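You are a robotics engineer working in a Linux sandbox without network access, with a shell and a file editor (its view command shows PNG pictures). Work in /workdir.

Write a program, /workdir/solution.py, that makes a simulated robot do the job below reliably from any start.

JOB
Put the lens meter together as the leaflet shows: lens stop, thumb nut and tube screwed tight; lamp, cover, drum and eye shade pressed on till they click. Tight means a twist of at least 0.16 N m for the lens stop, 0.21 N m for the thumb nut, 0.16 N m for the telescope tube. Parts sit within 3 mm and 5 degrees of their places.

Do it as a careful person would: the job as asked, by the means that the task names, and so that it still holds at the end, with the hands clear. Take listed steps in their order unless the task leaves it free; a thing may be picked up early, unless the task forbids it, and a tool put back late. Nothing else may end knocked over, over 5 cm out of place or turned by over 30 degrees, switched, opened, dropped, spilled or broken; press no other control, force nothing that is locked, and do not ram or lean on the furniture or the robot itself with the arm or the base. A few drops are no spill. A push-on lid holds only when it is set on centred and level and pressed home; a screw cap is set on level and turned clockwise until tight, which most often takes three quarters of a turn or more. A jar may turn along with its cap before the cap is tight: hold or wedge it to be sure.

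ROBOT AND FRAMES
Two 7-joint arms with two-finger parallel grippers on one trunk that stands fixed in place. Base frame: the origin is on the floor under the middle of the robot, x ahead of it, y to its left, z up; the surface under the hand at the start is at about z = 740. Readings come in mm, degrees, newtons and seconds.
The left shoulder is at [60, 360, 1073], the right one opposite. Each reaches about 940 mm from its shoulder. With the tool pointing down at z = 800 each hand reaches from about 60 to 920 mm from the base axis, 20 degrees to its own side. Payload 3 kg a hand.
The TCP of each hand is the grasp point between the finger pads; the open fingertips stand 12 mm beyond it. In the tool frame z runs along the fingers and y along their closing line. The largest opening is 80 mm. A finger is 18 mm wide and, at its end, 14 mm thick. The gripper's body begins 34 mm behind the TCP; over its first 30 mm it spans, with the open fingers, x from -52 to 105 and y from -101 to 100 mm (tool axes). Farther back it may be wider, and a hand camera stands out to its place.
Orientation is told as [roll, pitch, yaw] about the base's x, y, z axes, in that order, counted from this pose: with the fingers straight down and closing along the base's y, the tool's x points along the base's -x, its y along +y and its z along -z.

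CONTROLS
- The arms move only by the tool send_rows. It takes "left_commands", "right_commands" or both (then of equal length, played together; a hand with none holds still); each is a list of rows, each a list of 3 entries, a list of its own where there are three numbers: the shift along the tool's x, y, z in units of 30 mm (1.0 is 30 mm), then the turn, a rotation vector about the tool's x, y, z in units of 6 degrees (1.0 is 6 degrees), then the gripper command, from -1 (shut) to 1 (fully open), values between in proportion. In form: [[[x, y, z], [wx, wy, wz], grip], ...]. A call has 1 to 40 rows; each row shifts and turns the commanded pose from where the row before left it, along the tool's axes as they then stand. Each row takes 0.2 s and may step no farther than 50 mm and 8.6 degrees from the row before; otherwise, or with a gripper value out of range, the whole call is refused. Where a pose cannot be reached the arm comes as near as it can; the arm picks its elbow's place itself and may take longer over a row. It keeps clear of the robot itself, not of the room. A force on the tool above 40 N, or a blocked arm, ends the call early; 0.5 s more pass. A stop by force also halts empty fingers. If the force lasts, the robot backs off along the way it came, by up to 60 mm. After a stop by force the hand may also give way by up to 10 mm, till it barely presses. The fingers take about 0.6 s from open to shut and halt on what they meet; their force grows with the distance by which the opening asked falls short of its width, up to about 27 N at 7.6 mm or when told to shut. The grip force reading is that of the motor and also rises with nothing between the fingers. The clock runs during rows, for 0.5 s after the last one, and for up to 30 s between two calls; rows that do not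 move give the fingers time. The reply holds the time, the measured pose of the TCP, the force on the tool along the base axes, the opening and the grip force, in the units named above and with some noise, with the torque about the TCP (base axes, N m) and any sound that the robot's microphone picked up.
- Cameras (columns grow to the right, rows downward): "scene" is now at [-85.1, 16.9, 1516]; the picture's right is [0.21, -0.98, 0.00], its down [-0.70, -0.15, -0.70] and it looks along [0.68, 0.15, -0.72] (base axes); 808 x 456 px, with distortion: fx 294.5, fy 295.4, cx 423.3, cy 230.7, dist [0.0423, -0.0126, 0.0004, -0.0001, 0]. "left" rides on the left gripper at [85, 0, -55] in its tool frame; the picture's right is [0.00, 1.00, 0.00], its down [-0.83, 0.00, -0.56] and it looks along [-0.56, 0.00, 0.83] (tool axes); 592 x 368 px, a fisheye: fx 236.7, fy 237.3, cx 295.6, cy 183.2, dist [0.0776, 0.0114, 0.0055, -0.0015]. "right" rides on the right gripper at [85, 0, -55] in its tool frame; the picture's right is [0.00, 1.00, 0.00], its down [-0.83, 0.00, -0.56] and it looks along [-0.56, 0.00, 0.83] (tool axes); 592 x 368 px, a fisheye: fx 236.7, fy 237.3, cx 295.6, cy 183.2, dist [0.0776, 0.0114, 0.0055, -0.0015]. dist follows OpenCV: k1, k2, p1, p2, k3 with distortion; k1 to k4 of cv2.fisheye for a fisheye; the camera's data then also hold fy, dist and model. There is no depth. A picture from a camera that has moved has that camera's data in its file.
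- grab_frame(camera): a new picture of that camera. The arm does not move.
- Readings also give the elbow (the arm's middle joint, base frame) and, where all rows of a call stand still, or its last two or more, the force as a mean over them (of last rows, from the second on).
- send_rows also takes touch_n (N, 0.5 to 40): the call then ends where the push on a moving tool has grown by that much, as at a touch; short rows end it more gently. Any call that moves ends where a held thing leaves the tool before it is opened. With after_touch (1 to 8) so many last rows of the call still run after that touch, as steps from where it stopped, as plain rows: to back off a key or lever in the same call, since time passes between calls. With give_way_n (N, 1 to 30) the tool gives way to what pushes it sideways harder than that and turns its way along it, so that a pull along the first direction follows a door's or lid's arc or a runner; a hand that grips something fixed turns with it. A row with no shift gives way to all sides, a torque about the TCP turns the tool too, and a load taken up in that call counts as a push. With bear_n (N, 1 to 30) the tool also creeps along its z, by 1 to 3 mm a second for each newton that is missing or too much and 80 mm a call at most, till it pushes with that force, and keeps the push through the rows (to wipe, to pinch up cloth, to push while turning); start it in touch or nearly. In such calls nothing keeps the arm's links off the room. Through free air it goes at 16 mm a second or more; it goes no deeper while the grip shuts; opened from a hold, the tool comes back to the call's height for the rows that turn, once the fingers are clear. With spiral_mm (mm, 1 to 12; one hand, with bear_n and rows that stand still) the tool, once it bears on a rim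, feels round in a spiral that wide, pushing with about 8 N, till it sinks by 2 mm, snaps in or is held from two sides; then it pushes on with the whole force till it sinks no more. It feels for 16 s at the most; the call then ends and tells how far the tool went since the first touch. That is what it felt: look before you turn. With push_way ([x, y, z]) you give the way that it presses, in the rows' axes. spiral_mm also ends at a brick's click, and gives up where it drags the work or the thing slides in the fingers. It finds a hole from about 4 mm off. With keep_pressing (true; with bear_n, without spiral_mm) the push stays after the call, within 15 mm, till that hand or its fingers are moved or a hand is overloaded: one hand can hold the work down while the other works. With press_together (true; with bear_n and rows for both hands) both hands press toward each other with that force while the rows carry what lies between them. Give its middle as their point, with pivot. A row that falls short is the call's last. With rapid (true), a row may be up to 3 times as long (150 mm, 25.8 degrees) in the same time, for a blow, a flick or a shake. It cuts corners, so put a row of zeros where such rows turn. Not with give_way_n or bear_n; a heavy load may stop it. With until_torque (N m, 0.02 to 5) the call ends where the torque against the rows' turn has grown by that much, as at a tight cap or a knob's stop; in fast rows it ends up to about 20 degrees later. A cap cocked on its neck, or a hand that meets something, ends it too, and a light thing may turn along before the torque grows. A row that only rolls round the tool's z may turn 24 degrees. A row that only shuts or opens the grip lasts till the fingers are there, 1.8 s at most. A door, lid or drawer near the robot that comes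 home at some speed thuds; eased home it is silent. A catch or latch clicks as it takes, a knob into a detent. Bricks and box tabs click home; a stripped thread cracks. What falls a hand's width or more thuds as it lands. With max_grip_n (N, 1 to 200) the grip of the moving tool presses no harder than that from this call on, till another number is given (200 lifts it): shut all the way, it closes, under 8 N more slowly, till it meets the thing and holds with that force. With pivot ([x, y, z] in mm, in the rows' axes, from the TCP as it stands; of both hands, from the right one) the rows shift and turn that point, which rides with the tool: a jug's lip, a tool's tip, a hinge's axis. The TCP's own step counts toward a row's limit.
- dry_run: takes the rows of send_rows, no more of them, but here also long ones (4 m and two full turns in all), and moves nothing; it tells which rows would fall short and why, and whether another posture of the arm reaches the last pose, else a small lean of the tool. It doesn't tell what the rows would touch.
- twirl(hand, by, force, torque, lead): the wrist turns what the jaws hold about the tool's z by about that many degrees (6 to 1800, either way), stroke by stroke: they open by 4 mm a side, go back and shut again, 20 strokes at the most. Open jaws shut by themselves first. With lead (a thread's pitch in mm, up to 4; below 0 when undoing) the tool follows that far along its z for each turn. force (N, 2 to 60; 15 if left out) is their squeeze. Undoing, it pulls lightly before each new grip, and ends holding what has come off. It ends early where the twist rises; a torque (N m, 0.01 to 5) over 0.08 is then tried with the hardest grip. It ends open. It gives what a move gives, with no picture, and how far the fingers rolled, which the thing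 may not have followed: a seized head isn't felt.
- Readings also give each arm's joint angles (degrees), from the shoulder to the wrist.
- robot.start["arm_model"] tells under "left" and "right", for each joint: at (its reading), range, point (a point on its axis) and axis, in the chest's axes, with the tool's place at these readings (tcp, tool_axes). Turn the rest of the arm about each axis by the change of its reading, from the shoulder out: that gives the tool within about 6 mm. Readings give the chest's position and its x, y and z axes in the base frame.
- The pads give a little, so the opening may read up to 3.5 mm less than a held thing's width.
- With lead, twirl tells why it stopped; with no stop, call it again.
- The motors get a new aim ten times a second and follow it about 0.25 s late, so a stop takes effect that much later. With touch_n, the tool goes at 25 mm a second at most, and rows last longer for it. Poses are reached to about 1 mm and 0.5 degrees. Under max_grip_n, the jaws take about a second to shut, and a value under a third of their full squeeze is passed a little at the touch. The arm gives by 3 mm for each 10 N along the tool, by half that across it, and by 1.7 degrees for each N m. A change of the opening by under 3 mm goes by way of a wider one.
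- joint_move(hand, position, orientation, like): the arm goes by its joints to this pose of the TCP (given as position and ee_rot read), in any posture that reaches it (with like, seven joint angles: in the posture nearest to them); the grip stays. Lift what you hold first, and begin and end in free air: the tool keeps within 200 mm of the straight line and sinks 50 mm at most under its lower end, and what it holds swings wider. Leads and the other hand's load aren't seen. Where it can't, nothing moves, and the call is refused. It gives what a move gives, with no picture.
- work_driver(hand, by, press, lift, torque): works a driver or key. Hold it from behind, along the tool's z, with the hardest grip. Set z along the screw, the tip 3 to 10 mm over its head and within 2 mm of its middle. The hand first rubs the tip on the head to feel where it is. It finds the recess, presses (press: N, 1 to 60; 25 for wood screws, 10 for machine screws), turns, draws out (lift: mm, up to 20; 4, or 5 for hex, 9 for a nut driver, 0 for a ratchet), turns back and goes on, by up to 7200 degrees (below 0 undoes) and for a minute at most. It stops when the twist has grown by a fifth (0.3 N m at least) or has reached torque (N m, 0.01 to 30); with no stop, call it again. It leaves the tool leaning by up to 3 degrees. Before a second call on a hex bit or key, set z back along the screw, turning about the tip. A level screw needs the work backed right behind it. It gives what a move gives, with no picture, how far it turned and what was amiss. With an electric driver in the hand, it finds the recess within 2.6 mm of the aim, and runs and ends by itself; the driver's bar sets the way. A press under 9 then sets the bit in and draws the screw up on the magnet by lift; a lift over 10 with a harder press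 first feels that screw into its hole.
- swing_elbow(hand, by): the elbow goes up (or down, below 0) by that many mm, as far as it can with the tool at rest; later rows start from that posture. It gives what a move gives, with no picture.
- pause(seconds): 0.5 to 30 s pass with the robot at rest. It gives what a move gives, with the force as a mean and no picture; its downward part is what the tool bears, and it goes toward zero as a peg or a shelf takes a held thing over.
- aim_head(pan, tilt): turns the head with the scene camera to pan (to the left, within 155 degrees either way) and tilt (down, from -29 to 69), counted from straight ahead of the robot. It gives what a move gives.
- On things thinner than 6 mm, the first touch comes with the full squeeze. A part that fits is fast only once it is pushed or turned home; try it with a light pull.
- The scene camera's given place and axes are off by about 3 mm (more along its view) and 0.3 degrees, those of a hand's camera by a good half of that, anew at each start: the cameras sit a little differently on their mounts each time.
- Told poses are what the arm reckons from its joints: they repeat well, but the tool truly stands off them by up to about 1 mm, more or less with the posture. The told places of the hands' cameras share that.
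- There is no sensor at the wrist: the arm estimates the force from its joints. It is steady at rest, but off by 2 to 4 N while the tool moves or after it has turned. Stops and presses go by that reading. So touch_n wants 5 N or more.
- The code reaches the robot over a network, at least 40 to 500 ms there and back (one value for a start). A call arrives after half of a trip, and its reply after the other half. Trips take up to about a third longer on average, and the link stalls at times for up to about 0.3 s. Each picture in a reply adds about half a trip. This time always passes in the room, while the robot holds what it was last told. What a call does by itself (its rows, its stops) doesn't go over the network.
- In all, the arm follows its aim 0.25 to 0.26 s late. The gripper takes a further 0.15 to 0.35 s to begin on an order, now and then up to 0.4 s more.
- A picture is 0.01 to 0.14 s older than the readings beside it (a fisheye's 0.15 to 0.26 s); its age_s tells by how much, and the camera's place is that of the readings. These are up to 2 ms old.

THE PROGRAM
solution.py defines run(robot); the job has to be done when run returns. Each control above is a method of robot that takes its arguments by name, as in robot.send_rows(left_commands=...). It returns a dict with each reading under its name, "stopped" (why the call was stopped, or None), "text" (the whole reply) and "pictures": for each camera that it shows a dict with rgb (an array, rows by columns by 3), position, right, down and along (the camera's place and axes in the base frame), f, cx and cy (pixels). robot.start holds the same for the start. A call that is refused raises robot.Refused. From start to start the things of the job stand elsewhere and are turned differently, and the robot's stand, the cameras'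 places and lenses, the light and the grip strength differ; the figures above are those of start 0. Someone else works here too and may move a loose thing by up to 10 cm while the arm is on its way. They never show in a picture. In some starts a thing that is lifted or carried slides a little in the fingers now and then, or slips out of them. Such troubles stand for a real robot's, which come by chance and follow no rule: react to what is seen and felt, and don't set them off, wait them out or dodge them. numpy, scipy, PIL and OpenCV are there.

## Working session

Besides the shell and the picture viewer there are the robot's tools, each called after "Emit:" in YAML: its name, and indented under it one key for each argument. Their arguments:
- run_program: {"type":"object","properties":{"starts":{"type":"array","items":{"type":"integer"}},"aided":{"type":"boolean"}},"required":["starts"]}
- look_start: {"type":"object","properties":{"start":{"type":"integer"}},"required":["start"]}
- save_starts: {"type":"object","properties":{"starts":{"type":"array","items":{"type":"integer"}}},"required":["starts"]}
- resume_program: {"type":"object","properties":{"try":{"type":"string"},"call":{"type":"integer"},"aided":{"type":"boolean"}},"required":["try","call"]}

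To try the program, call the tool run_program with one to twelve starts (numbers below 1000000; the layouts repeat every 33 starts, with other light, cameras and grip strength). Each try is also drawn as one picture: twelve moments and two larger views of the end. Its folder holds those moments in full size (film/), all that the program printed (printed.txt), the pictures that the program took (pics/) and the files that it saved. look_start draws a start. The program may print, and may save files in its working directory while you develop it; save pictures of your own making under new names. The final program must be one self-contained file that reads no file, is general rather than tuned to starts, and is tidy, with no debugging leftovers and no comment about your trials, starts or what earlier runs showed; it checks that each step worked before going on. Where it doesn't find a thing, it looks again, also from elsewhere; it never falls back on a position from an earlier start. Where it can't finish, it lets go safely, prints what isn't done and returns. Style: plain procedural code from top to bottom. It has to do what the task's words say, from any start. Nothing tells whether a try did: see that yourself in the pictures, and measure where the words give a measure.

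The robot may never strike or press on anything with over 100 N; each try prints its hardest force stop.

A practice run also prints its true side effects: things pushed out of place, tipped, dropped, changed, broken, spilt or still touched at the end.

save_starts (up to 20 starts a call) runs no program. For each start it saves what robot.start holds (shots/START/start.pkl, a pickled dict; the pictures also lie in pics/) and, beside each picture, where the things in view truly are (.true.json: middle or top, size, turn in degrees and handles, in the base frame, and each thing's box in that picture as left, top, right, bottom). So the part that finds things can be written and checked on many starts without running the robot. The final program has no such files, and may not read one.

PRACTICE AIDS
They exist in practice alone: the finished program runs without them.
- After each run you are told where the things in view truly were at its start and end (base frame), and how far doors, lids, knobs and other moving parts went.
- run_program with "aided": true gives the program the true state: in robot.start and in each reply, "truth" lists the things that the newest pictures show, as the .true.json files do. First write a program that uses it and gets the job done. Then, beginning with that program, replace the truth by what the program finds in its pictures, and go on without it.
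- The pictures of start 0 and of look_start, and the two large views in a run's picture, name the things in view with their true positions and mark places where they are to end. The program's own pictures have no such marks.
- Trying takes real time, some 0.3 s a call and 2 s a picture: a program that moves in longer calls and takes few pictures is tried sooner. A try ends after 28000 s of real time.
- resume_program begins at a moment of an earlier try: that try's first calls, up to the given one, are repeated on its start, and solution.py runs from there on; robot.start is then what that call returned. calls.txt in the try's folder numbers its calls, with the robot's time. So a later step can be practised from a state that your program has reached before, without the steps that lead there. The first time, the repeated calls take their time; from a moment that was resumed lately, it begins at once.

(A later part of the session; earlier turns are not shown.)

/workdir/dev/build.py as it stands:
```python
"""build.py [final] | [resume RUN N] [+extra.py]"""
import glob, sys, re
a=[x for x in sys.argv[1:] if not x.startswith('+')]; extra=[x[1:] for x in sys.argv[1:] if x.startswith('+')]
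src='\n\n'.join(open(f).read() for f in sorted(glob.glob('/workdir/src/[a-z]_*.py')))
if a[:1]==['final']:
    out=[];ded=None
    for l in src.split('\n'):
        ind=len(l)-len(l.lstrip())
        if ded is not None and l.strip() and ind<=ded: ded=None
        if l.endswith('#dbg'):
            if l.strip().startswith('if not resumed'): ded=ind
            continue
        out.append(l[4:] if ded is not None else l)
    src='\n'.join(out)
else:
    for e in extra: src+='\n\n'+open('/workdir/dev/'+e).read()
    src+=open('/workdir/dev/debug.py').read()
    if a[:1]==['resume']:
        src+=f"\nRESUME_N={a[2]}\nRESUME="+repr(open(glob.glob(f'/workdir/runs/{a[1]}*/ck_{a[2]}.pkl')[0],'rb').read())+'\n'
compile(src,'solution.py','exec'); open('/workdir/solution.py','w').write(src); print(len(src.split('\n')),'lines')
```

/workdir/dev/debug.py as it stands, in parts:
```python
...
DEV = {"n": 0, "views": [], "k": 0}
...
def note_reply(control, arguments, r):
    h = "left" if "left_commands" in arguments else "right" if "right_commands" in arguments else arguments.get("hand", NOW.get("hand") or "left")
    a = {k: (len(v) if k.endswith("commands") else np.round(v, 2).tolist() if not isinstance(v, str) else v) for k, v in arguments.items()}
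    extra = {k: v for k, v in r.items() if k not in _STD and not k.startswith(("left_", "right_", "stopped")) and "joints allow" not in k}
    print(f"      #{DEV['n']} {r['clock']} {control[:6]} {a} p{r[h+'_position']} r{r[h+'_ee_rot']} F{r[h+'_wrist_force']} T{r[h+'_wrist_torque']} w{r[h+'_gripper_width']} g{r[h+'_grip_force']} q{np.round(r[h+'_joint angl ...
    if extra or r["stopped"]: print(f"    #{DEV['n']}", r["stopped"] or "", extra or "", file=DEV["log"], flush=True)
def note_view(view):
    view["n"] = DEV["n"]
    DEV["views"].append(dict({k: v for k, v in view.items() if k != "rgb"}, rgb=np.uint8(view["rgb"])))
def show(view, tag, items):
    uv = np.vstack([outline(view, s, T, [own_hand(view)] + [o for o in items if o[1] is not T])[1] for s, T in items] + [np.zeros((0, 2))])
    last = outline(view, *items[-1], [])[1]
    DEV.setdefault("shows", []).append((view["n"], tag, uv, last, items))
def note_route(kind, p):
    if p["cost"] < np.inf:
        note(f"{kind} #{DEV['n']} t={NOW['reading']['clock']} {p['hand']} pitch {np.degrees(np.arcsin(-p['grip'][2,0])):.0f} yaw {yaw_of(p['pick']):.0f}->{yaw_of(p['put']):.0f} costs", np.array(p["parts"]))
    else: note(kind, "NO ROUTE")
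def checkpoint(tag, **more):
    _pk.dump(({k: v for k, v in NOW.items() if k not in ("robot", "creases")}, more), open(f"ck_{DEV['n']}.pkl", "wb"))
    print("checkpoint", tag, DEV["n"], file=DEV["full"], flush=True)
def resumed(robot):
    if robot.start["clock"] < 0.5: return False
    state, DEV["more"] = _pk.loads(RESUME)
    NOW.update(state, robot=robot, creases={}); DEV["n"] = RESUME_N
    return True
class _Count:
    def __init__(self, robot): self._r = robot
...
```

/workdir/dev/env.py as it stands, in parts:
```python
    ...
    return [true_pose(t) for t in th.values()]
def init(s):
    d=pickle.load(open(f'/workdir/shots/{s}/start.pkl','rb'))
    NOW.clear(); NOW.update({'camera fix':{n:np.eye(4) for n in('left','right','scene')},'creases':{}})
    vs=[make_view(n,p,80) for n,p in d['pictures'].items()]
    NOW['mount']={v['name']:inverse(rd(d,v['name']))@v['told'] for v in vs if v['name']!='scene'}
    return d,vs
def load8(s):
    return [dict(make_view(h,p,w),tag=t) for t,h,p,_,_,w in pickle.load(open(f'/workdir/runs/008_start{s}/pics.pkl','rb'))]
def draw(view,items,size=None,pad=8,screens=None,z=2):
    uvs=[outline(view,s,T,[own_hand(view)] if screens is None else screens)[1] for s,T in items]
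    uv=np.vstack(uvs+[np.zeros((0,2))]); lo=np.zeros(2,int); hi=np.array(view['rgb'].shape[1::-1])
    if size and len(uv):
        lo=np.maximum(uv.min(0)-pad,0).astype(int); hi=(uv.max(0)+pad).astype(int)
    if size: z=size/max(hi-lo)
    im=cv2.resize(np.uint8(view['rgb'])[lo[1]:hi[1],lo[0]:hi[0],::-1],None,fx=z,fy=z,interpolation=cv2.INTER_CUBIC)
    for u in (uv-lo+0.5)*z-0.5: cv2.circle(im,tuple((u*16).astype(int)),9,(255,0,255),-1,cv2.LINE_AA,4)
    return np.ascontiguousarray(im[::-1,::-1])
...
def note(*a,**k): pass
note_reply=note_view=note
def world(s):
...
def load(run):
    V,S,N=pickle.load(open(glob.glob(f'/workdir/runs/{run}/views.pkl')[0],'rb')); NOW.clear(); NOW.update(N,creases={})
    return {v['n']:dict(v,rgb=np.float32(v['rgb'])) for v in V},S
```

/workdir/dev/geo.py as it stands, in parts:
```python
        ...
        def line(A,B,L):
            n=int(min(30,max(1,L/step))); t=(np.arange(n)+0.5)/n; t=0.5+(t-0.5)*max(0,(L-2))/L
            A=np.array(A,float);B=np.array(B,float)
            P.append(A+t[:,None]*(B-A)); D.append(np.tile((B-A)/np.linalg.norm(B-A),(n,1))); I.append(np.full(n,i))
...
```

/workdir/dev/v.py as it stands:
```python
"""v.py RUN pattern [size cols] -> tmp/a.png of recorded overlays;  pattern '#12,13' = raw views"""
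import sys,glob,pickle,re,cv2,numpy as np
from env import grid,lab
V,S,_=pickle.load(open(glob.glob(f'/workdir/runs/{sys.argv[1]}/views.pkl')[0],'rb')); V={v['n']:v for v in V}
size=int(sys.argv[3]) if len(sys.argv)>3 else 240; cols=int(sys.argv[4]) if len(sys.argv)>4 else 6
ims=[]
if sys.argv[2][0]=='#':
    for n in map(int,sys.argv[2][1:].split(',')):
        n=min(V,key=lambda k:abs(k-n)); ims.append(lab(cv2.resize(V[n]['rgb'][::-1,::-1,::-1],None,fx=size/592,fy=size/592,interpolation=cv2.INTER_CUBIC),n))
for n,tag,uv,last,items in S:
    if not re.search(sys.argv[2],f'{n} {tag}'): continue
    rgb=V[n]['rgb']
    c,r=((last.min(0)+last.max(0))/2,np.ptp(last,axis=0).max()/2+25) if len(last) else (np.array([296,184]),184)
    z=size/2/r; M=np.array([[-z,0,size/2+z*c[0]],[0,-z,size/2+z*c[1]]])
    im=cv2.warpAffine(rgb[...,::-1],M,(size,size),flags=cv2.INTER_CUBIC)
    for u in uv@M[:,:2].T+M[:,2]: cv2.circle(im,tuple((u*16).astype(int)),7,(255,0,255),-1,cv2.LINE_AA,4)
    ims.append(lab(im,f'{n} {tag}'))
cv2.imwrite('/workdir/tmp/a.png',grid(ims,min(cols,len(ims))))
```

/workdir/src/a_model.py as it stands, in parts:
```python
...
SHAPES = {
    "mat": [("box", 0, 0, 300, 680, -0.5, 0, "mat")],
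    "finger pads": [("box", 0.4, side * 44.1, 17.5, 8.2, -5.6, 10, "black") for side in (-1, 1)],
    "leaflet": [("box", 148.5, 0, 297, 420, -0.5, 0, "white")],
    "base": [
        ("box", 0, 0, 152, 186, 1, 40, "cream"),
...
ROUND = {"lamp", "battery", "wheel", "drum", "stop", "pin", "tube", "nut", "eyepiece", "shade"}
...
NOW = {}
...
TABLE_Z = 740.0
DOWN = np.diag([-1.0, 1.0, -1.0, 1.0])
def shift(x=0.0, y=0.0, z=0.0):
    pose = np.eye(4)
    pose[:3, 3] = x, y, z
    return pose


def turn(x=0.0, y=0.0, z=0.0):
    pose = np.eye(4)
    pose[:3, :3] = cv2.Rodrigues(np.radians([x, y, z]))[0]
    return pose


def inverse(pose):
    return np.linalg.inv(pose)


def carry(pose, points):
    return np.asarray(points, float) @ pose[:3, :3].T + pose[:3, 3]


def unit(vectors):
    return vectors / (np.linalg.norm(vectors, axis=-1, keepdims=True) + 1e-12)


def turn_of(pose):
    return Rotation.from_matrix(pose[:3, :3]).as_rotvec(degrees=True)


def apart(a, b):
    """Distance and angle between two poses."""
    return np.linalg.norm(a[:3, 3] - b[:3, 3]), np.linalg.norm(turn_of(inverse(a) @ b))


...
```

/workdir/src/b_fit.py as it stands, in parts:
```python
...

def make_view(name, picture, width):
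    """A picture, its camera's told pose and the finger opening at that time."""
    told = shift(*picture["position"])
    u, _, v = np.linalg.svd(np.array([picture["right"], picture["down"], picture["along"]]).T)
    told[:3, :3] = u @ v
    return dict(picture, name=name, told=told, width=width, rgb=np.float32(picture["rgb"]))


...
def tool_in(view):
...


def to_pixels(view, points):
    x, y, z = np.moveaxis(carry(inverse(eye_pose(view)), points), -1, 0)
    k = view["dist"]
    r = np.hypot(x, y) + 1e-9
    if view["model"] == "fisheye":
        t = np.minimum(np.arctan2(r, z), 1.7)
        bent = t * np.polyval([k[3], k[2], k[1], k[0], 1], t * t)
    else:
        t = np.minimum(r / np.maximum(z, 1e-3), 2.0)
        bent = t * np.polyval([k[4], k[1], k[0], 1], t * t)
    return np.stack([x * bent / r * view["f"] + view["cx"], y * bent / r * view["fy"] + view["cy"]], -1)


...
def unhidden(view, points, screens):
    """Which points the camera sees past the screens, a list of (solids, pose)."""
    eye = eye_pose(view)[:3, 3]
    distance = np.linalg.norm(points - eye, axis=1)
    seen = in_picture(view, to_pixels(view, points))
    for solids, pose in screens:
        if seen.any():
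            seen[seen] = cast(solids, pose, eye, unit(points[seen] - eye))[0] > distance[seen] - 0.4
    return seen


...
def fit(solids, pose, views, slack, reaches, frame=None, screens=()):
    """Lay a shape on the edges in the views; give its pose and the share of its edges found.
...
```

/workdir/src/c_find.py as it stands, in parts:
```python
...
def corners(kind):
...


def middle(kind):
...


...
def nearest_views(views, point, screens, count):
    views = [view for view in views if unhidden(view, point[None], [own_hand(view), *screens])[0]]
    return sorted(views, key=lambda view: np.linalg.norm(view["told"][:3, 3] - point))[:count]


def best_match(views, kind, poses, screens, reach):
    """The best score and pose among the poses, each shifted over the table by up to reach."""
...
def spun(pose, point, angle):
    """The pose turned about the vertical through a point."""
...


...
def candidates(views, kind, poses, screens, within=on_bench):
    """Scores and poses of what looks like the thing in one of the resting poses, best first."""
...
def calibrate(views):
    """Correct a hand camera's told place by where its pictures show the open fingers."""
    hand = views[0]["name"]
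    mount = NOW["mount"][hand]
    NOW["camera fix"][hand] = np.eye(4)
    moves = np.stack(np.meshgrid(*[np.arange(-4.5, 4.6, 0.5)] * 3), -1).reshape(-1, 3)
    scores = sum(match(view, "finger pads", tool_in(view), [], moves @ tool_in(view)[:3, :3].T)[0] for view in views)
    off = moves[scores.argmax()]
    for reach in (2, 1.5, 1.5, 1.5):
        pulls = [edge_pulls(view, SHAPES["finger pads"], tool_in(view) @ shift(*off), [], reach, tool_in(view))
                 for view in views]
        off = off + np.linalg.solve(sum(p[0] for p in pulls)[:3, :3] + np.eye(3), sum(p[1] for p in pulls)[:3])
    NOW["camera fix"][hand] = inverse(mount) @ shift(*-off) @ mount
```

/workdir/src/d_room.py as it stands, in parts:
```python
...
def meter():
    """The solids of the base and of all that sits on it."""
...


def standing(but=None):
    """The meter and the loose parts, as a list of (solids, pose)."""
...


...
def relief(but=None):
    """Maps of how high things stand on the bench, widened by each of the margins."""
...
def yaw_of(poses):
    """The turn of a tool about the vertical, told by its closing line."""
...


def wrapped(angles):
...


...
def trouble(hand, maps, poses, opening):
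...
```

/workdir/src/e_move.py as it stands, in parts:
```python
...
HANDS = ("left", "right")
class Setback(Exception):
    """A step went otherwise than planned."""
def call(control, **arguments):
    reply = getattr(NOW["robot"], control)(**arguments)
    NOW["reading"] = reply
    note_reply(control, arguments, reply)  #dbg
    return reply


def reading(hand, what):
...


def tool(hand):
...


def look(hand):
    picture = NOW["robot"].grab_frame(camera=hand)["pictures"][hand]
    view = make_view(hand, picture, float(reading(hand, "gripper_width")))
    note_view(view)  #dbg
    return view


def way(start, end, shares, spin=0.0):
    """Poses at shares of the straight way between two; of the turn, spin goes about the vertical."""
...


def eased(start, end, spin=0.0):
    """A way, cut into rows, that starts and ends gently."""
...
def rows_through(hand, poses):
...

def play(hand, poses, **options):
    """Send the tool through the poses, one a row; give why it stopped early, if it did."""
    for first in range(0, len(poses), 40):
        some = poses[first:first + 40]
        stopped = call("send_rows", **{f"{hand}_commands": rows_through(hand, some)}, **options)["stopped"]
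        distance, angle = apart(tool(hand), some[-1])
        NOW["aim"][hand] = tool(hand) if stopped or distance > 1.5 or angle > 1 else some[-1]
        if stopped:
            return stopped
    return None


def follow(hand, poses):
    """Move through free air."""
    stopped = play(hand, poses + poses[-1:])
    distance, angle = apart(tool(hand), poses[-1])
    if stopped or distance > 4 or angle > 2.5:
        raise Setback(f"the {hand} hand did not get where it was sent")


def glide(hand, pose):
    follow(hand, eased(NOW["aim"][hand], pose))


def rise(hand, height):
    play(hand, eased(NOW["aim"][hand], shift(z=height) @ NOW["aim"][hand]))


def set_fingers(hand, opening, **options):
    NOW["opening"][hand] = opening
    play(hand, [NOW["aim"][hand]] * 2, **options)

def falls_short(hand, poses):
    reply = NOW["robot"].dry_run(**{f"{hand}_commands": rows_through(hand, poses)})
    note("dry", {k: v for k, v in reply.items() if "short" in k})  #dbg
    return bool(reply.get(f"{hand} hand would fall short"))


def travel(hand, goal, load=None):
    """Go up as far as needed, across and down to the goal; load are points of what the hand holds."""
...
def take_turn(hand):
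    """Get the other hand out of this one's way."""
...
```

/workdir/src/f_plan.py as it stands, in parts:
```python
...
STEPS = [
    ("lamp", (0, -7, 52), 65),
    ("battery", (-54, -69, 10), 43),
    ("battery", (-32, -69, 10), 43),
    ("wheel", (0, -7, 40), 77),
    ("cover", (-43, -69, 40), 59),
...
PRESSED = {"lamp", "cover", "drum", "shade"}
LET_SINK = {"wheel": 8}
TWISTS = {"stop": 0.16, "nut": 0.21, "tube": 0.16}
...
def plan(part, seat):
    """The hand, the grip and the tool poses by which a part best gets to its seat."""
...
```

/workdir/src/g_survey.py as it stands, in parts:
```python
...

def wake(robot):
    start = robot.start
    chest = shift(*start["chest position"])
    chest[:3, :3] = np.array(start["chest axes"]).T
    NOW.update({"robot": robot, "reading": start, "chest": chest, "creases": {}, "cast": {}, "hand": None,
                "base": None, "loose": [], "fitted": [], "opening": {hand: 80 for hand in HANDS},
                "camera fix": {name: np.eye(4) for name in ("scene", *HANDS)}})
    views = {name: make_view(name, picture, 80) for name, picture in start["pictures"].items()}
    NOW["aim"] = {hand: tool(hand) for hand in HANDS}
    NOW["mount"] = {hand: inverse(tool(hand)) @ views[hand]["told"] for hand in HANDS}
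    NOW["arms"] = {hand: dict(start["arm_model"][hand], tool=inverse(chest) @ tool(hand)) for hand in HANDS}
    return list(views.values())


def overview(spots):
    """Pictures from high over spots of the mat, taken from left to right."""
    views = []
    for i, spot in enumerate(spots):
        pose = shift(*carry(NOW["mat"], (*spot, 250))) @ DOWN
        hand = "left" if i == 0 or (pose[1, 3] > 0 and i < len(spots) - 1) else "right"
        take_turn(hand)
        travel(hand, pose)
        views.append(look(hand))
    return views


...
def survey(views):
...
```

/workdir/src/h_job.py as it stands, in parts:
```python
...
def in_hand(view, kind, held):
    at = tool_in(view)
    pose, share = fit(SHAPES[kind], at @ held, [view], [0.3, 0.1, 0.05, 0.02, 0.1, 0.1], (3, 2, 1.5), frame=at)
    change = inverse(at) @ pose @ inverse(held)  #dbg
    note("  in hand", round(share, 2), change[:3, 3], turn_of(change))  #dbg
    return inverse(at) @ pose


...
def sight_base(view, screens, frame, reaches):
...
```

```bash
cd /workdir
python - <<'E'
p='src/b_fit.py'; s=open(p).read()
old=s[s.index('def make_view'):s.index('def to_pixels')]
new='''def told_pose(picture):
    pose = shift(*picture["position"])
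    u, _, v = np.linalg.svd(np.array([picture["right"], picture["down"], picture["along"]]).T)
    pose[:3, :3] = u @ v
    return pose


def make_view(name, picture, tool_pose, width):
    """A picture, with the pose and the finger opening of the tool that carries the camera."""
    return dict(picture, name=name, tool=tool_pose, width=width, rgb=np.float32(picture["rgb"]))


def eye_pose(view):
    return view["tool"] @ NOW["mount"][view["name"]]


'''
s=s.replace(old,new).replace('tool_in(view)','view["tool"]'); open(p,'w').write(s)
p='src/c_find.py'; s=open(p).read()
s=s.replace('tool_in(view)','view["tool"]').replace('view["told"][:3, 3]','eye_pose(view)[:3, 3]')
s=s.replace('''    mount = NOW["mount"][hand]
    NOW["camera fix"][hand] = np.eye(4)
''','').replace('''NOW["camera fix"][hand] = inverse(mount) @ shift(*-off) @ mount''','''NOW["mount"][hand] = shift(*-off) @ NOW["mount"][hand]''')
open(p,'w').write(s)
p='src/e_move.py'; s=open(p).read()
s=s.replace('make_view(hand, picture, float(','make_view(hand, picture, tool(hand), float(')
old=s[s.index('def play('):s.index('def glide(')]
new='''def play(hand, poses, **options):
    """Send the tool through the poses, one a row; give why it stopped early, if it did."""
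    for first in range(0, len(poses), 40):
        some = poses[first:first + 40]
        stopped = call("send_rows", **{f"{hand}_commands": rows_through(hand, some)}, **options)["stopped"]
        NOW["aim"][hand] = tool(hand) if stopped else some[-1]
        if stopped:
            return stopped
    return None


def follow(hand, poses):
    """Move through free air, where the measured pose also tells where the commanded one lies."""
    stopped = play(hand, poses + poses[-1:])
    distance, angle = apart(tool(hand), poses[-1])
    note_miss(tool(hand), poses[-1])  #dbg
    NOW["aim"][hand] = way(NOW["aim"][hand], tool(hand), [0.2 if distance < 2 and angle < 1 else 1])[0]
    if stopped or distance > 8 or angle > 4:
        raise Setback(f"the {hand} hand did not get where it was sent")


def push(hand, depth, force, step=2.0):
    """Go straight down by up to depth, till the push has grown by the force; tell whether it did."""
    start, count = NOW["aim"][hand], int(abs(depth) / step) + 1
    stopped = play(hand, [shift(z=-depth * (i + 1) / count) @ start for i in range(count)], touch_n=force)
    if stopped and "line" in stopped:
        NOW["aim"][hand] = shift(z=tool(hand)[2, 3] - start[2, 3]) @ start
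    return bool(stopped)


'''
s=s.replace(old,new).replace('''    play(hand, eased(NOW["aim"][hand], shift(z=height) @ NOW["aim"][hand]))''','''    glide(hand, shift(z=height) @ NOW["aim"][hand])''')
s=s.replace('''    note("dry", {k: v for k, v in reply.items() if "short" in k})  #dbg''','''    [note("  dry", v[:300]) for k, v in reply.items() if "short" in k]  #dbg''')
open(p,'w').write(s)
p='src/g_survey.py'; s=open(p).read()
old=s[s.index('def wake('):s.index('def overview(')]
new='''def wake(robot):
    """Note how the robot stands; give the views that it starts with."""
    start = robot.start
    chest = shift(*start["chest position"])
    chest[:3, :3] = np.array(start["chest axes"]).T
    NOW.update(robot=robot, reading=start, chest=chest, creases={}, cast={}, hand=None, base=None,
               loose=[], fitted=[], opening={hand: 80 for hand in HANDS})
    NOW["aim"] = {hand: tool(hand) for hand in HANDS}
    NOW["arms"] = {hand: dict(start["arm_model"][hand], tool=inverse(chest) @ tool(hand)) for hand in HANDS}
    views = [make_view(name, picture, NOW["aim"].get(name, chest), 80) for name, picture in start["pictures"].items()]
    NOW["mount"] = {view["name"]: inverse(view["tool"]) @ told_pose(view) for view in views}
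    return views


'''
s=s.replace(old,new); open(p,'w').write(s)
p='src/h_job.py'; s=open(p).read(); s=s.replace('tool_in(view)','view["tool"]'); open(p,'w').write(s)
p='dev/debug.py'; s=open(p).read()
s=s.replace('def note_view','''def note_miss(a, b): print("        miss", (a - b)[:3, 3], turn_of(a @ inverse(b)), file=DEV["full"], flush=True)
def note_view''')
s=s.replace('''    return True
class''','''    for k, v in NOW.pop("camera fix", {}).items(): NOW["mount"][k] = NOW["mount"].get(k, v) @ v
    return True
class''').replace('''r["stopped"] or "", extra or "", file=DEV["log"]''','''(r["stopped"] or "").split("): ")[-1].replace("the force on the tool changed by as much as was asked", "touch").replace("the commanded pose now lies on the row's line, as far along as the tool got", "line"), extra or "", file=DEV["log"]''')
open(p,'w').write(s)
p='dev/env.py'; s=open(p).read()
old=s[s.index('def init(s)'):s.index('def draw(')]
new='''def init(s):
    import types
    d=pickle.load(open(f'/workdir/shots/{s}/start.pkl','rb')); NOW.clear()
    return d,wake(types.SimpleNamespace(start=d))
def load8(s):
    def T(p,R):
        M=shift(*p); M[:3,:3]=R; return M
    return [dict(make_view(h,p,T(*q) if q else NOW['chest'],w),tag=t) for t,h,p,q,_,w in pickle.load(open(f'/workdir/runs/008_start{s}/pics.pkl','rb'))]
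'''
s=s.replace(old,new).replace('note_reply=note_view=note','note_reply=note_view=note_miss=show=note'); open(p,'w').write(s)
E
cat > dev/x2.py <<'E'
def st(tag, hand):
    call("pause", seconds=1.0)
    note(tag, "yaw %.1f" % yaw_of(tool(hand)), tool(hand)[:3, 3], "F", reading(hand, "wrist_force"), "T", reading(hand, "wrist_torque"), "w", reading(hand, "gripper_width"))
def run(robot):
    resumed(robot)
    hand = "left"
    axis = carry(NOW["base"], (0, -7, 0))
    def stroke(a, **o):
        start = NOW["aim"][hand]; n = int(abs(a) / 5) + 1
        return play(hand, [shift(z=-1 - (i + 1) / n * 0.6) @ spun(start, axis, a * (i + 1) / n) for i in range(n)], **o)
    P = tool(hand); axis = P[:3, 3].copy()
    set_fingers(hand, 44)
    note(NOW["reading"]["text"])
    call("joint_move", hand=hand, position=reading(hand, "position").tolist(), orientation=reading(hand, "ee_rot").tolist(), like=reading(hand, "joint angles").tolist())
    NOW["aim"][hand] = P
    st("begin", hand)
    for i in range(14):
        z = tool(hand)[2, 3]
        p = spun(P, axis, 30 - yaw_of(P)); p[2, 3] = z
        glide(hand, p)
        set_fingers(hand, 0)
        st("  shut", hand)
        s = stroke(-60, until_torque=0.2)
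        st(f"stroke {i} {bool(s)}", hand)
        set_fingers(hand, 41)
        st("  open", hand)
        if s and i > 1: break
    rise(hand, 40)
    NOW["fitted"].append(("stop", (0, -7, 53)))
    view = look(hand); show(view, "stop", [(SHAPES["stop"], NOW["base"] @ shift(0, -7, 53))])
    sight_base(view, [], NOW["base"], (4, 3, 2, 1.5))
    checkpoint("screwed")
    for kind, seat, yaw, pitch, w in (("cover", (-43, -69, 40), 0, 16, 29),):
        goal = NOW["base"] @ shift(*seat) @ shift(z=22) @ turn(z=yaw) @ turn(y=-pitch) @ DOWN
        note("trouble", trouble(hand, relief(), goal[None], w + 8))
        goal = NOW["base"] @ shift(*seat) @ shift(z=22) @ turn(z=90) @ DOWN; w = 53
        note("trouble", trouble(hand, relief(), goal[None], w + 8))
        NOW["opening"][hand] = w + 8
        travel(hand, goal)
        set_fingers(hand, 0, max_grip_n=15)
        st("held", hand)
        for i in range(5):
            play(hand, [shift(z=0.7) @ NOW["aim"][hand]]); st("pull", hand)
        set_fingers(hand, w + 8, max_grip_n=200)
        view = look(hand); show(view, kind, [(SHAPES[kind], NOW["base"] @ shift(*seat))])
        rise(hand, 40)
    checkpoint("pulled")
E
python dev/build.py resume 009_start7 173 +x2.py
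```

```text
1350 lines
```

Emit:
resume_program:
  try: "009_start7"
  call: 173
  aided: true

```text
start 7: the program ran to its end; ended at 359 s after 43 calls; force stops 0; side effects: none; picture: runs/011_start7/film.png
truly, at the start (base frame, mm): meter base middle [603.0, 62.0, 823.0], turned -91.0 degrees; battery middle [759.0, 166.0, 764.0], turned -75.0 degrees; battery middle [612.0, 212.0, 764.0], turned -171.0 degrees; axis wheel middle [563.0, 328.0, 746.0], turned -103.0 degrees; marker pad middle [655.0, -66.0, 747.0], turned -64.0 degrees; lens table middle [759.0, 292.0, 749.0], turned 6.0 degrees; marker arm middle [476.0, -298.0, 750.0], turned 76.0 degrees; marker pin middle [681.0, 241.0, 753.0], turned 13.0 degrees; marker pin middle [589.0, 253.0, 753.0], turned 47.0 degrees; marker pin middle [653.0, 346.0, 753.0], turned -140.0 degrees; telescope bridge middle [536.0, -159.0, 753.0], turned -70.0 degrees; eyepiece middle [431.0, -177.0, 756.0], turned -91.0 degrees; battery cover middle [763.0, 349.0, 751.0], turned 24.0 degrees; target lamp middle [456.0, 54.0, 752.0], turned 149.0 degrees; lens stop middle [700.0, 200.0, 762.0], turned 18.0 degrees; power drum middle [533.0, 181.0, 750.0], turned -119.0 degrees
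truly, at the end (base frame, mm): meter base middle [603.0, 63.0, 823.0], turned -91.0 degrees; axis wheel middle [596.0, 63.0, 786.0], turned -114.0 degrees; marker pad middle [655.0, -66.0, 747.0], turned -64.0 degrees; lens table middle [759.0, 292.0, 749.0], turned 6.0 degrees; marker arm middle [476.0, -298.0, 750.0], turned 76.0 degrees; marker pin middle [681.0, 241.0, 753.0], turned 13.0 degrees; marker pin middle [589.0, 253.0, 753.0], turned 47.0 degrees; marker pin middle [653.0, 346.0, 753.0], turned -140.0 degrees; telescope bridge middle [536.0, -159.0, 753.0], turned -70.0 degrees; eyepiece middle [431.0, -177.0, 756.0], turned -91.0 degrees; battery cover middle [534.0, 107.0, 793.0], turned -91.0 degrees; lens stop middle [596.0, 63.0, 820.0], turned -79.0 degrees; power drum middle [593.0, 117.0, 790.0], turned -130.0 degrees; thumb nut middle [565.0, -308.0, 747.0], turned 88.0 degrees; telescope tube middle [456.0, -30.0, 762.0], turned 45.0 degrees; eye shade middle [618.0, -290.0, 747.0], turned -77.0 degrees
```

```bash
cd /workdir; d=$(ls -dt runs/*|head -1); echo $d; cut -c1-200 $d/log.txt; grep joint_ $d/full.txt | grep "#" | cut -c1-60
```

```text
runs/011_start7
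clock: 285.7
left_position: [597.9, 62.6, 826.6]
left_ee_rot: [0.1, -8.1, -3.1]
left_wrist_force: [-0.6, 0.4, -0.5]
left_mean force: [-0.46, -0.04, -0.16]
left_wrist_torque: [0.1, -0.09, -0.15]
left_gripper_width: 44.1
left_grip_force: 0.1
left_joint angles: [26.5, 30.2, 2.4, 118.1, -11.4, 24.8, 35.5]
left_elbow: [264.1, 253.9, 1305.1]
right_position: [329.9, -469.8, 1059.0]
right_ee_rot: [0.0, 0.0, 0.1]
right_wrist_force: [-0.7, -0.1, -1.7]
right_mean force: [-0.67, -0.2, -1.74]
right_wrist_torque: [0.2, 0.04, -0.04]
right_gripper_width: 80.0
right_grip_force: 0.0
right_joint angles: [-6.4, -49.9, -14.8, 161.7, -12.2, 67.6, -11.4]
right_elbow: [-131.0, -360.0, 1338.1]
left joints allow a turn about the tool's z of: [280.0, -130.0]
chest position: [-0.2, 0.0, 1073.1]
chest axes: [[1.0, 0.0, 0.0], [0.0, 1.0, 0.0], [0.0, 0.0, 1.0]]
head pan, tilt: [-14.7, 40.8]
begin yaw -3.1 [597.9  62.6 826.7] F [-0.9  1.1 -0.5] T [ 0.05 -0.14 -0.12] w 44.1
  shut yaw 30.0 [597.9  63.9 826.4] F [-2.1  0.6  1.3] T [0.27 0.08 0.07] w 31.0
stroke 0 False yaw -29.9 [597.6  62.1 826. ] F [-2.1  1.5 -0.7] T [-0.43 -0.14 -0.02] w 31.0
  open yaw -29.9 [597.6  62.1 826. ] F [-1.8  2.6 -1.1] T [-0.43 -0.13 -0.03] w 41.2
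  shut yaw 30.2 [597.4  63.7 826.8] F [-1.5  4.5 -1.2] T [-0.09 -0.06 -0.21] w 32.2
    #187 the torque grew by the amount asked; the commanded pose is now the measured one 
stroke 1 True yaw -26.3 [597.5  62.3 826.3] F [-1.   2.1  1.2] T [-0.3   0.07  0.18] w 32.2
  open yaw -26.3 [597.5  62.3 826.3] F [-2.   0.9  1.3] T [-0.19 -0.01  0.25] w 41.2
  shut yaw 29.8 [597.5  63.7 826.1] F [-2.1  3.   1.8] T [ 0.1   0.09 -0.05] w 31.6
    #194 the torque grew by the amount asked; the commanded pose is now the measured one 
stroke 2 True yaw -0.3 [597.8  62.9 825.9] F [-1.8  1.8  0.9] T [-0.23 -0.07  0.18] w 31.6
  open yaw -0.3 [597.8  62.9 825.9] F [-1.5  1.2  0.5] T [-0.26 -0.04  0.2 ] w 40.6
  base 0.76 [-0.34  0.13 -0.3 ] [ 0.23  0.13 -0.1 ]
trouble [inf]
trouble [1.95]
held yaw -0.9 [535.5 107.3 801.9] F [-1.   2.1  1. ] T [-0.24 -0.01  0.29] w 52.8
pull yaw -0.9 [535.4 107.3 801.9] F [-1.2  1.9  1.1] T [-0.23 -0.02  0.29] w 52.8
pull yaw -0.9 [535.4 107.5 803.3] F [-1.8  2.1  0.4] T [-0.24 -0.1   0.22] w 52.8
pull yaw -0.9 [535.2 107.3 804.3] F [-1.4  1.7 -0.7] T [-0.17 -0.04  0.21] w 52.8
pull yaw -0.9 [535.2 107.3 804.3] F [-1.4  1.  -0.7] T [-0.07 -0.03  0.21] w 52.8
pull yaw -0.9 [535.3 107.2 805.1] F [-0.3  1.7 -1.2] T [-0.16  0.02  0.24] w 52.8
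END real 114 cpu 1 clock 358.8 calls 216 pics 2
      #175 286.6 joint_ {'hand': 'left', 'position': [597.9,
```

```bash
cd /workdir
python - <<'E'
p='src/e_move.py'; s=open(p).read()
s=s.replace('''    NOW["reading"] = reply
''','''    NOW["reading"] = reply
    NOW["heard"] += " " + str(reply.get("heard", ""))
''')
open(p,'w').write(s)
p='src/g_survey.py'; s=open(p).read()
s=s.replace('loose=[], fitted=[],','loose=[], fitted=[], heard="",'); open(p,'w').write(s)
E
cat > src/h_job.py <<'E'
# ---------------------------------------------------------------- picking up


def pick(part, route):
    """Take hold of a part; give its pose in the tool frame."""
    hand, kind, width = route["hand"], part["kind"], route["width"]
    grip, screens = inverse(part["pose"]) @ route["pick"], standing(but=part)
    free_yaw = 0 if kind in ROUND else 5
    take_turn(hand)
    NOW["opening"][hand] = 80
    travel(hand, shift(z=100) @ route["pick"])
    views = [look(hand)]
    centre = carry(part["pose"], middle(kind))
    tries = [spun(part["pose"], centre, yaw) for yaw in ([0] if kind in ROUND else (-4, -2, 0, 2, 4))]
    score, pose = best_match(views, kind, tries, screens, 6)
    pose, share = fit(SHAPES[kind], pose, views, [3, 3, 0, 0, 0, free_yaw], (3, 2, 1.5), screens=screens)
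    note("  above", round(score, 2), round(share, 2), (pose - part["pose"])[:3, 3])  #dbg
    show(views[-1], kind + " above", [(SHAPES[kind], pose)])  #dbg
    if score < 0.45:
        found = candidates(views, kind, [shift(z=TABLE_Z)], screens)
        note("  moved?", [(round(s, 2), p[:2, 3]) for s, p in found])  #dbg
        part["pose"] = found[0][1]
        raise Setback(f"the {kind} is not where it was")
    NOW["opening"][hand] = min(80, width + 10)
    top = carry(pose, corners(kind))[:, 2].max()
    glide(hand, shift(z=top + 18 - (pose @ grip)[2, 3]) @ pose @ grip)
    views.append(look(hand))
    new, share = fit(SHAPES[kind], pose, views, [3, 3, 0.05, 0, 0, free_yaw], (4, 3, 2, 1.5), screens=screens)
    note("  near", round(share, 2), (inverse(tool(hand)) @ (new - pose))[:3, 3], "z", new[2, 3].round(2))  #dbg
    pose = new
    show(views[-1], kind + " near", [(SHAPES[kind], pose)])  #dbg
    glide(hand, pose @ grip)
    set_fingers(hand, 0)
    off = inverse(tool(hand)) @ pose @ grip
    note("  width", reading(hand, "gripper_width"), "off", off[:3, 3], turn_of(off))  #dbg
    NOW["loose"] = [other for other in NOW["loose"] if other is not part]
    return shift(off[0, 3], 0, off[2, 3]) @ turn(y=turn_of(off)[1]) @ inverse(route["grip"])


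def in_hand(view, kind, held):
    at = view["tool"]
    ray = unit(carry(held, middle(kind)) - NOW["mount"][view["name"]][:3, 3])
    frame = at @ turn(y=np.degrees(np.arctan2(ray[0], ray[2])))
    swing = 0 if kind in ROUND else 0.5
    pose, share = fit(SHAPES[kind], at @ held, [view], [2, 0.3, 0.05, 0, swing, 0], (5, 3, 2, 1.5, 1.5), frame=frame)
    change = inverse(at) @ pose @ inverse(held)  #dbg
    note("  in hand", round(share, 2), change[:3, 3], turn_of(change))  #dbg
    return inverse(at) @ pose


# ---------------------------------------------------------------- putting in place


def sight_base(view, screens, frame, reaches):
    level = shift(*NOW["base"][:3, 3]) @ turn(z=yaw_of(NOW["base"]))
    pose, share = fit(meter(), level, [view], [3, 3, 1, 0.1, 0.1, 2], reaches, frame=frame, screens=screens)
    change = inverse(frame) @ pose @ inverse(level) @ frame  #dbg
    note("  base", round(share, 2), change[:3, 3], turn_of(change))  #dbg
    NOW["base"] = frame @ shift(*carry(inverse(frame) @ pose @ inverse(level), frame[:3, 3])) \
        @ turn(z=wrapped(yaw_of(pose) - yaw_of(level))) @ inverse(frame) @ level
    return share


def twist(hand, count):
    """The torque about the vertical, as a mean of so many readings."""
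    torques = [reading(hand, "wrist_torque")[2]]
    for _ in range(count - 1):
        call("pause", seconds=0.5)
        torques.append(reading(hand, "wrist_torque")[2])
    return np.mean(torques)


def screw(hand, kind, width, axis):
    middle_pose = NOW["aim"][hand]
    yaws = np.arange(-90, 91, 5)
    poses = np.array([spun(middle_pose, axis, yaw) for yaw in yaws])
    costs = trouble(hand, relief(), shift(z=-4) @ poses, width + 8)
    blocked = yaws[(costs > max(6, costs[abs(yaws) <= 25].max())) | (abs(yaws) == 90)]
    low, high = blocked[blocked < 0].max() + 5, blocked[blocked > 0].min() - 5
    note("  strokes", low, high)  #dbg
    first = 0
    for stroke in range(24):
        level = shift(z=tool(hand)[2, 3] - middle_pose[2, 3]) @ middle_pose
        if stroke:
            follow(hand, [spun(level, axis, yaw) for yaw in np.linspace(low, high, int((high - low) / 7.5) + 2)[1:]])
            first = high
        set_fingers(hand, 0, max_grip_n=12)
        yaws = np.linspace(first, low, int((first - low) / 7.5) + 2)[1:]
        play(hand, [shift(z=-1.5 - (first - yaw) / 180) @ spun(level, axis, yaw) for yaw in yaws])
        wound_up = twist(hand, 1)
        w, f = reading(hand, "gripper_width"), reading(hand, "wrist_force")  #dbg
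        set_fingers(hand, width + 8, max_grip_n=200)
        felt = wound_up - twist(hand, 1)
        note("   stroke", stroke, round(felt, 2), tool(hand)[2, 3] - NOW["base"][2, 3], w, f - reading(hand, "wrist_force"), [(t["yaw"], t["foot_top_z"][0]) for t in NOW["reading"].get("truth", []) if kind in t["name"]])  #dbg
        if felt > TWISTS[kind]:
            return


def clicked():
    return NOW["heard"].rfind("snap") > NOW["heard"].rfind("pop")


def put(kind, seat, entry, route, held):
    hand = route["hand"]
    seated = shift(*seat) @ turn(z=yaw_of(inverse(NOW["base"]) @ route["put"] @ inverse(route["grip"])))

    def goal(height):
        return shift(z=height) @ NOW["base"] @ seated @ inverse(held)

    def gap():
        return tool(hand)[2, 3] - goal(0)[2, 3]

    clear = entry - seat[2]
    travel(hand, goal(clear + 12), carry(held, corners(kind)))
    view = look(hand)
    held = in_hand(view, kind, held)
    sight_base(view, [(SHAPES[kind], view["tool"] @ held)], NOW["base"] @ shift(*seat[:2], entry), (6, 4, 3, 2, 1.5))
    show(view, kind + " hover", [(meter(), NOW["base"]), (SHAPES[kind], view["tool"] @ held)])  #dbg
    glide(hand, goal(clear + 2.5))
    NOW["heard"] = ""
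    push(hand, gap() - LET_SINK.get(kind, -4), 7)
    note("  down", (tool(hand) - goal(0))[:3, 3])  #dbg
    down = (tool(hand)[:3, :3].T @ [0, 0, -1]).tolist()
    for _ in range(2):
        if gap() > (min(clear - 2, 15) if kind in TWISTS else 2.2 + LET_SINK.get(kind, 0)):
            play(hand, [NOW["aim"][hand]] * 5, bear_n=8, spiral_mm=3, push_way=down)
            note("  spiral", (tool(hand) - goal(0))[:3, 3])  #dbg
    if kind in PRESSED and not clicked():
        push(hand, 10, 18, 1.5)
        note("  press", (tool(hand) - goal(0))[:3, 3])  #dbg
    view = look(hand)  #dbg
    show(view, kind + " in", [(SHAPES[kind], NOW["base"] @ seated)])  #dbg
    if kind in TWISTS:
        screw(hand, kind, route["width"], carry(NOW["base"], seat))
    else:
        set_fingers(hand, route["width"] + 6)
    rise(hand, 40)
    view = look(hand)
    pose, share = fit(SHAPES[kind], NOW["base"] @ seated, [view], [0, 0, 5, 0, 0, 0], (6, 4, 3, 2), screens=[(meter(), NOW["base"])])
    NOW["fitted"].append((kind, seat))
    note("  seated", round(share, 2), (inverse(NOW["base"]) @ pose)[:3, 3])  #dbg
    show(view, kind + " done", [(SHAPES[kind], pose)])  #dbg


def steps(last=99):
    for kind, seat, entry in STEPS[len(NOW["fitted"]):last]:
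        checkpoint(kind)  #dbg
        for _ in range(3):
            part = [part for part in NOW["loose"] if part["kind"] == kind][0]
            route = plan(part, seat)
            NOW["hand"] = route["hand"]
            note_route(kind, route)  #dbg
            try:
                held = pick(part, route)
                break
            except Setback as setback:
                print(setback)
        put(kind, seat, entry, route, held)
    checkpoint("end")  #dbg


def run(robot):
    if not resumed(robot):  #dbg
        survey(wake(robot))
    steps()
E
cat > dev/x2.py <<'E'
def run(robot):
    resumed(robot); NOW["heard"] = ""
    hand = "left"
    P = tool(hand); axis = P[:3, 3].copy()
    set_fingers(hand, 44)
    call("joint_move", hand=hand, position=reading(hand, "position").tolist(), orientation=reading(hand, "ee_rot").tolist(), like=reading(hand, "joint angles").tolist())
    NOW["aim"][hand] = P
    look(hand)
    screw(hand, "stop", 33, axis)
    rise(hand, 40)
    NOW["fitted"].append(("stop", (0, -7, 53)))
    view = look(hand); show(view, "stop", [(SHAPES["stop"], NOW["base"] @ shift(0, -7, 53))])
    goal = NOW["base"] @ shift(-43, -69, 40 + 23 + 12) @ turn(z=90) @ DOWN
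    NOW["opening"][hand] = 4
    travel(hand, shift(z=6) @ goal)
    for f in (6, 10, 14):
        push(hand, 14, f, 0.6); note("tip press", f, (tool(hand) - goal)[:3, 3], reading(hand, "wrist_force"))
        if clicked(): break
    rise(hand, 40)
    steps()
E
python dev/build.py resume 009_start7 173 +x2.py
```

```text
1359 lines
```

Emit:
resume_program:
  try: "009_start7"
  call: 173
  aided: true

```text
start 7: the program ran to its end; ended at 473 s after 84 calls; force stops 0; side effects: none; picture: runs/012_start7/film.png
truly, at the start (base frame, mm): meter base middle [603.0, 62.0, 823.0], turned -91.0 degrees; battery middle [759.0, 166.0, 764.0], turned -75.0 degrees; battery middle [612.0, 212.0, 764.0], turned -171.0 degrees; axis wheel middle [563.0, 328.0, 746.0], turned -103.0 degrees; marker pad middle [655.0, -66.0, 747.0], turned -64.0 degrees; lens table middle [759.0, 292.0, 749.0], turned 6.0 degrees; marker arm middle [476.0, -298.0, 750.0], turned 76.0 degrees; marker pin middle [681.0, 241.0, 753.0], turned 13.0 degrees; marker pin middle [589.0, 253.0, 753.0], turned 47.0 degrees; marker pin middle [653.0, 346.0, 753.0], turned -140.0 degrees; telescope bridge middle [536.0, -159.0, 753.0], turned -70.0 degrees; eyepiece middle [431.0, -177.0, 756.0], turned -91.0 degrees; battery cover middle [763.0, 349.0, 751.0], turned 24.0 degrees; target lamp middle [456.0, 54.0, 752.0], turned 149.0 degrees; lens stop middle [700.0, 200.0, 762.0], turned 18.0 degrees; power drum middle [533.0, 181.0, 750.0], turned -119.0 degrees
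truly, at the end (base frame, mm): meter base middle [603.0, 62.0, 823.0], turned -91.0 degrees; axis wheel middle [596.0, 63.0, 786.0], turned -114.0 degrees; marker pad middle [655.0, -66.0, 747.0], turned -64.0 degrees; lens table middle [633.0, 61.0, 837.0], turned -91.0 degrees; marker arm middle [476.0, -298.0, 750.0], turned 76.0 degrees; marker pin middle [681.0, 241.0, 753.0], turned 13.0 degrees; marker pin middle [589.0, 253.0, 753.0], turned 47.0 degrees; marker pin middle [653.0, 346.0, 753.0], turned -140.0 degrees; telescope bridge middle [536.0, -159.0, 753.0], turned -70.0 degrees; eyepiece middle [431.0, -177.0, 756.0], turned -91.0 degrees; battery cover middle [535.0, 106.0, 792.0], turned -91.0 degrees; lens stop middle [596.0, 63.0, 815.0], turned 74.0 degrees; power drum middle [593.0, 117.0, 790.0], turned -130.0 degrees; thumb nut middle [565.0, -308.0, 747.0], turned 88.0 degrees; telescope tube middle [456.0, -30.0, 762.0], turned 45.0 degrees; eye shade middle [618.0, -290.0, 747.0], turned -77.0 degrees
CRASH
```

```bash
cd /workdir; d=$(ls -dt runs/*|head -1); echo $d; cut -c1-200 $d/log.txt; cd dev; python v.py $(basename $d) "hover|in$|done" 200 6
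```

```text
runs/012_start7
  strokes -40 45
   stroke 0 -0.01 85.03494856312284 31.3 [-0.3 -1.9  1.3] [(29.0, 798.0)]
   stroke 1 0.07 84.83494856312291 32.5 [-2.9 -1.1  2. ] [(-56.0, 798.0)]
   stroke 2 0.03 85.03494856312284 32.5 [-3.8 -1.   2.7] [(-141.0, 797.0)]
   stroke 3 0.01 84.33494856312291 31.6 [-1.7 -2.4  3. ] [(134.0, 797.0)]
   stroke 4 0.02 84.73494856312288 32.8 [-4.5 -0.3  3.1] [(49.0, 796.0)]
   stroke 5 -0.01 83.93494856312293 32.2 [-1.2 -1.5  2.1] [(-36.0, 796.0)]
   stroke 6 -0.03 83.43494856312293 31.6 [-2.6 -3.4  2.6] [(-118.0, 796.0)]
   stroke 7 0.02 84.73494856312288 32.8 [-3.6  0.4  4.6] [(157.0, 795.0)]
   stroke 8 0.05 85.43494856312293 31.9 [-2.4 -3.3  5.1] [(70.0, 795.0)]
   stroke 9 0.08 83.83494856312291 31.9 [-0.8 -4.   2. ] [(-14.0, 794.0)]
   stroke 10 0.02 83.73494856312288 32.8 [-4.1 -1.5  3.2] [(-99.0, 794.0)]
   stroke 11 -0.1 82.83494856312291 31.3 [ 0.3 -2.2  0.7] [(174.0, 793.0)]
   stroke 12 0.12 83.13494856312286 32.2 [-3.5 -1.   2.4] [(92.0, 793.0)]
   stroke 13 0.11 82.33494856312291 32.5 [-1.1 -1.3  2. ] [(78.0, 793.0)]
   stroke 14 0.27 83.53494856312284 32.2 [-0.4 -3.4  1.9] [(74.0, 793.0)]
    #240 touch; line {'heard': 'snap'}
tip press 6 [0.52 0.14 0.03] [0.4 0.6 1.7]
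table #241 t=447.2 left pitch 8 yaw 6->-91 costs [0.5  0.33 3.55]
  above 0.88 0.99 [-0.34  0.14 -0.  ]
  near 0.91 [-0.01 -0.23  0.01] z 739.99
  width 13.6 off [0.34 0.09 0.63] [-0.02 -0.2  -0.12]
  in hand 0.89 [-0.06 -0.06 -0.1 ] [-0. -0. -0.]
  base 0.75 [ 0.11 -0.32 -0.5 ] [ 0.04 -0.04 -0.05]
    #253 touch; line 
  down [0.27 0.2  0.24]
  seated 0.79 [ 0.   30.   88.49]
Traceback (most recent call last):
  File "solution.py", line 1352, in run
    try: _run(_Count(robot))
         ~~~~^^^^^^^^^^^^^^^
  File "solution.py", line 1303, in run
    steps()
    ~~~~~^^
  File "solution.py", line 1267, in steps
    NOW["hand"] = route["hand"]
                  ~~~~~^^^^^^^^
KeyError: 'hand'

END real 280 cpu 2 clock 472.8 calls 257 pics 7
```

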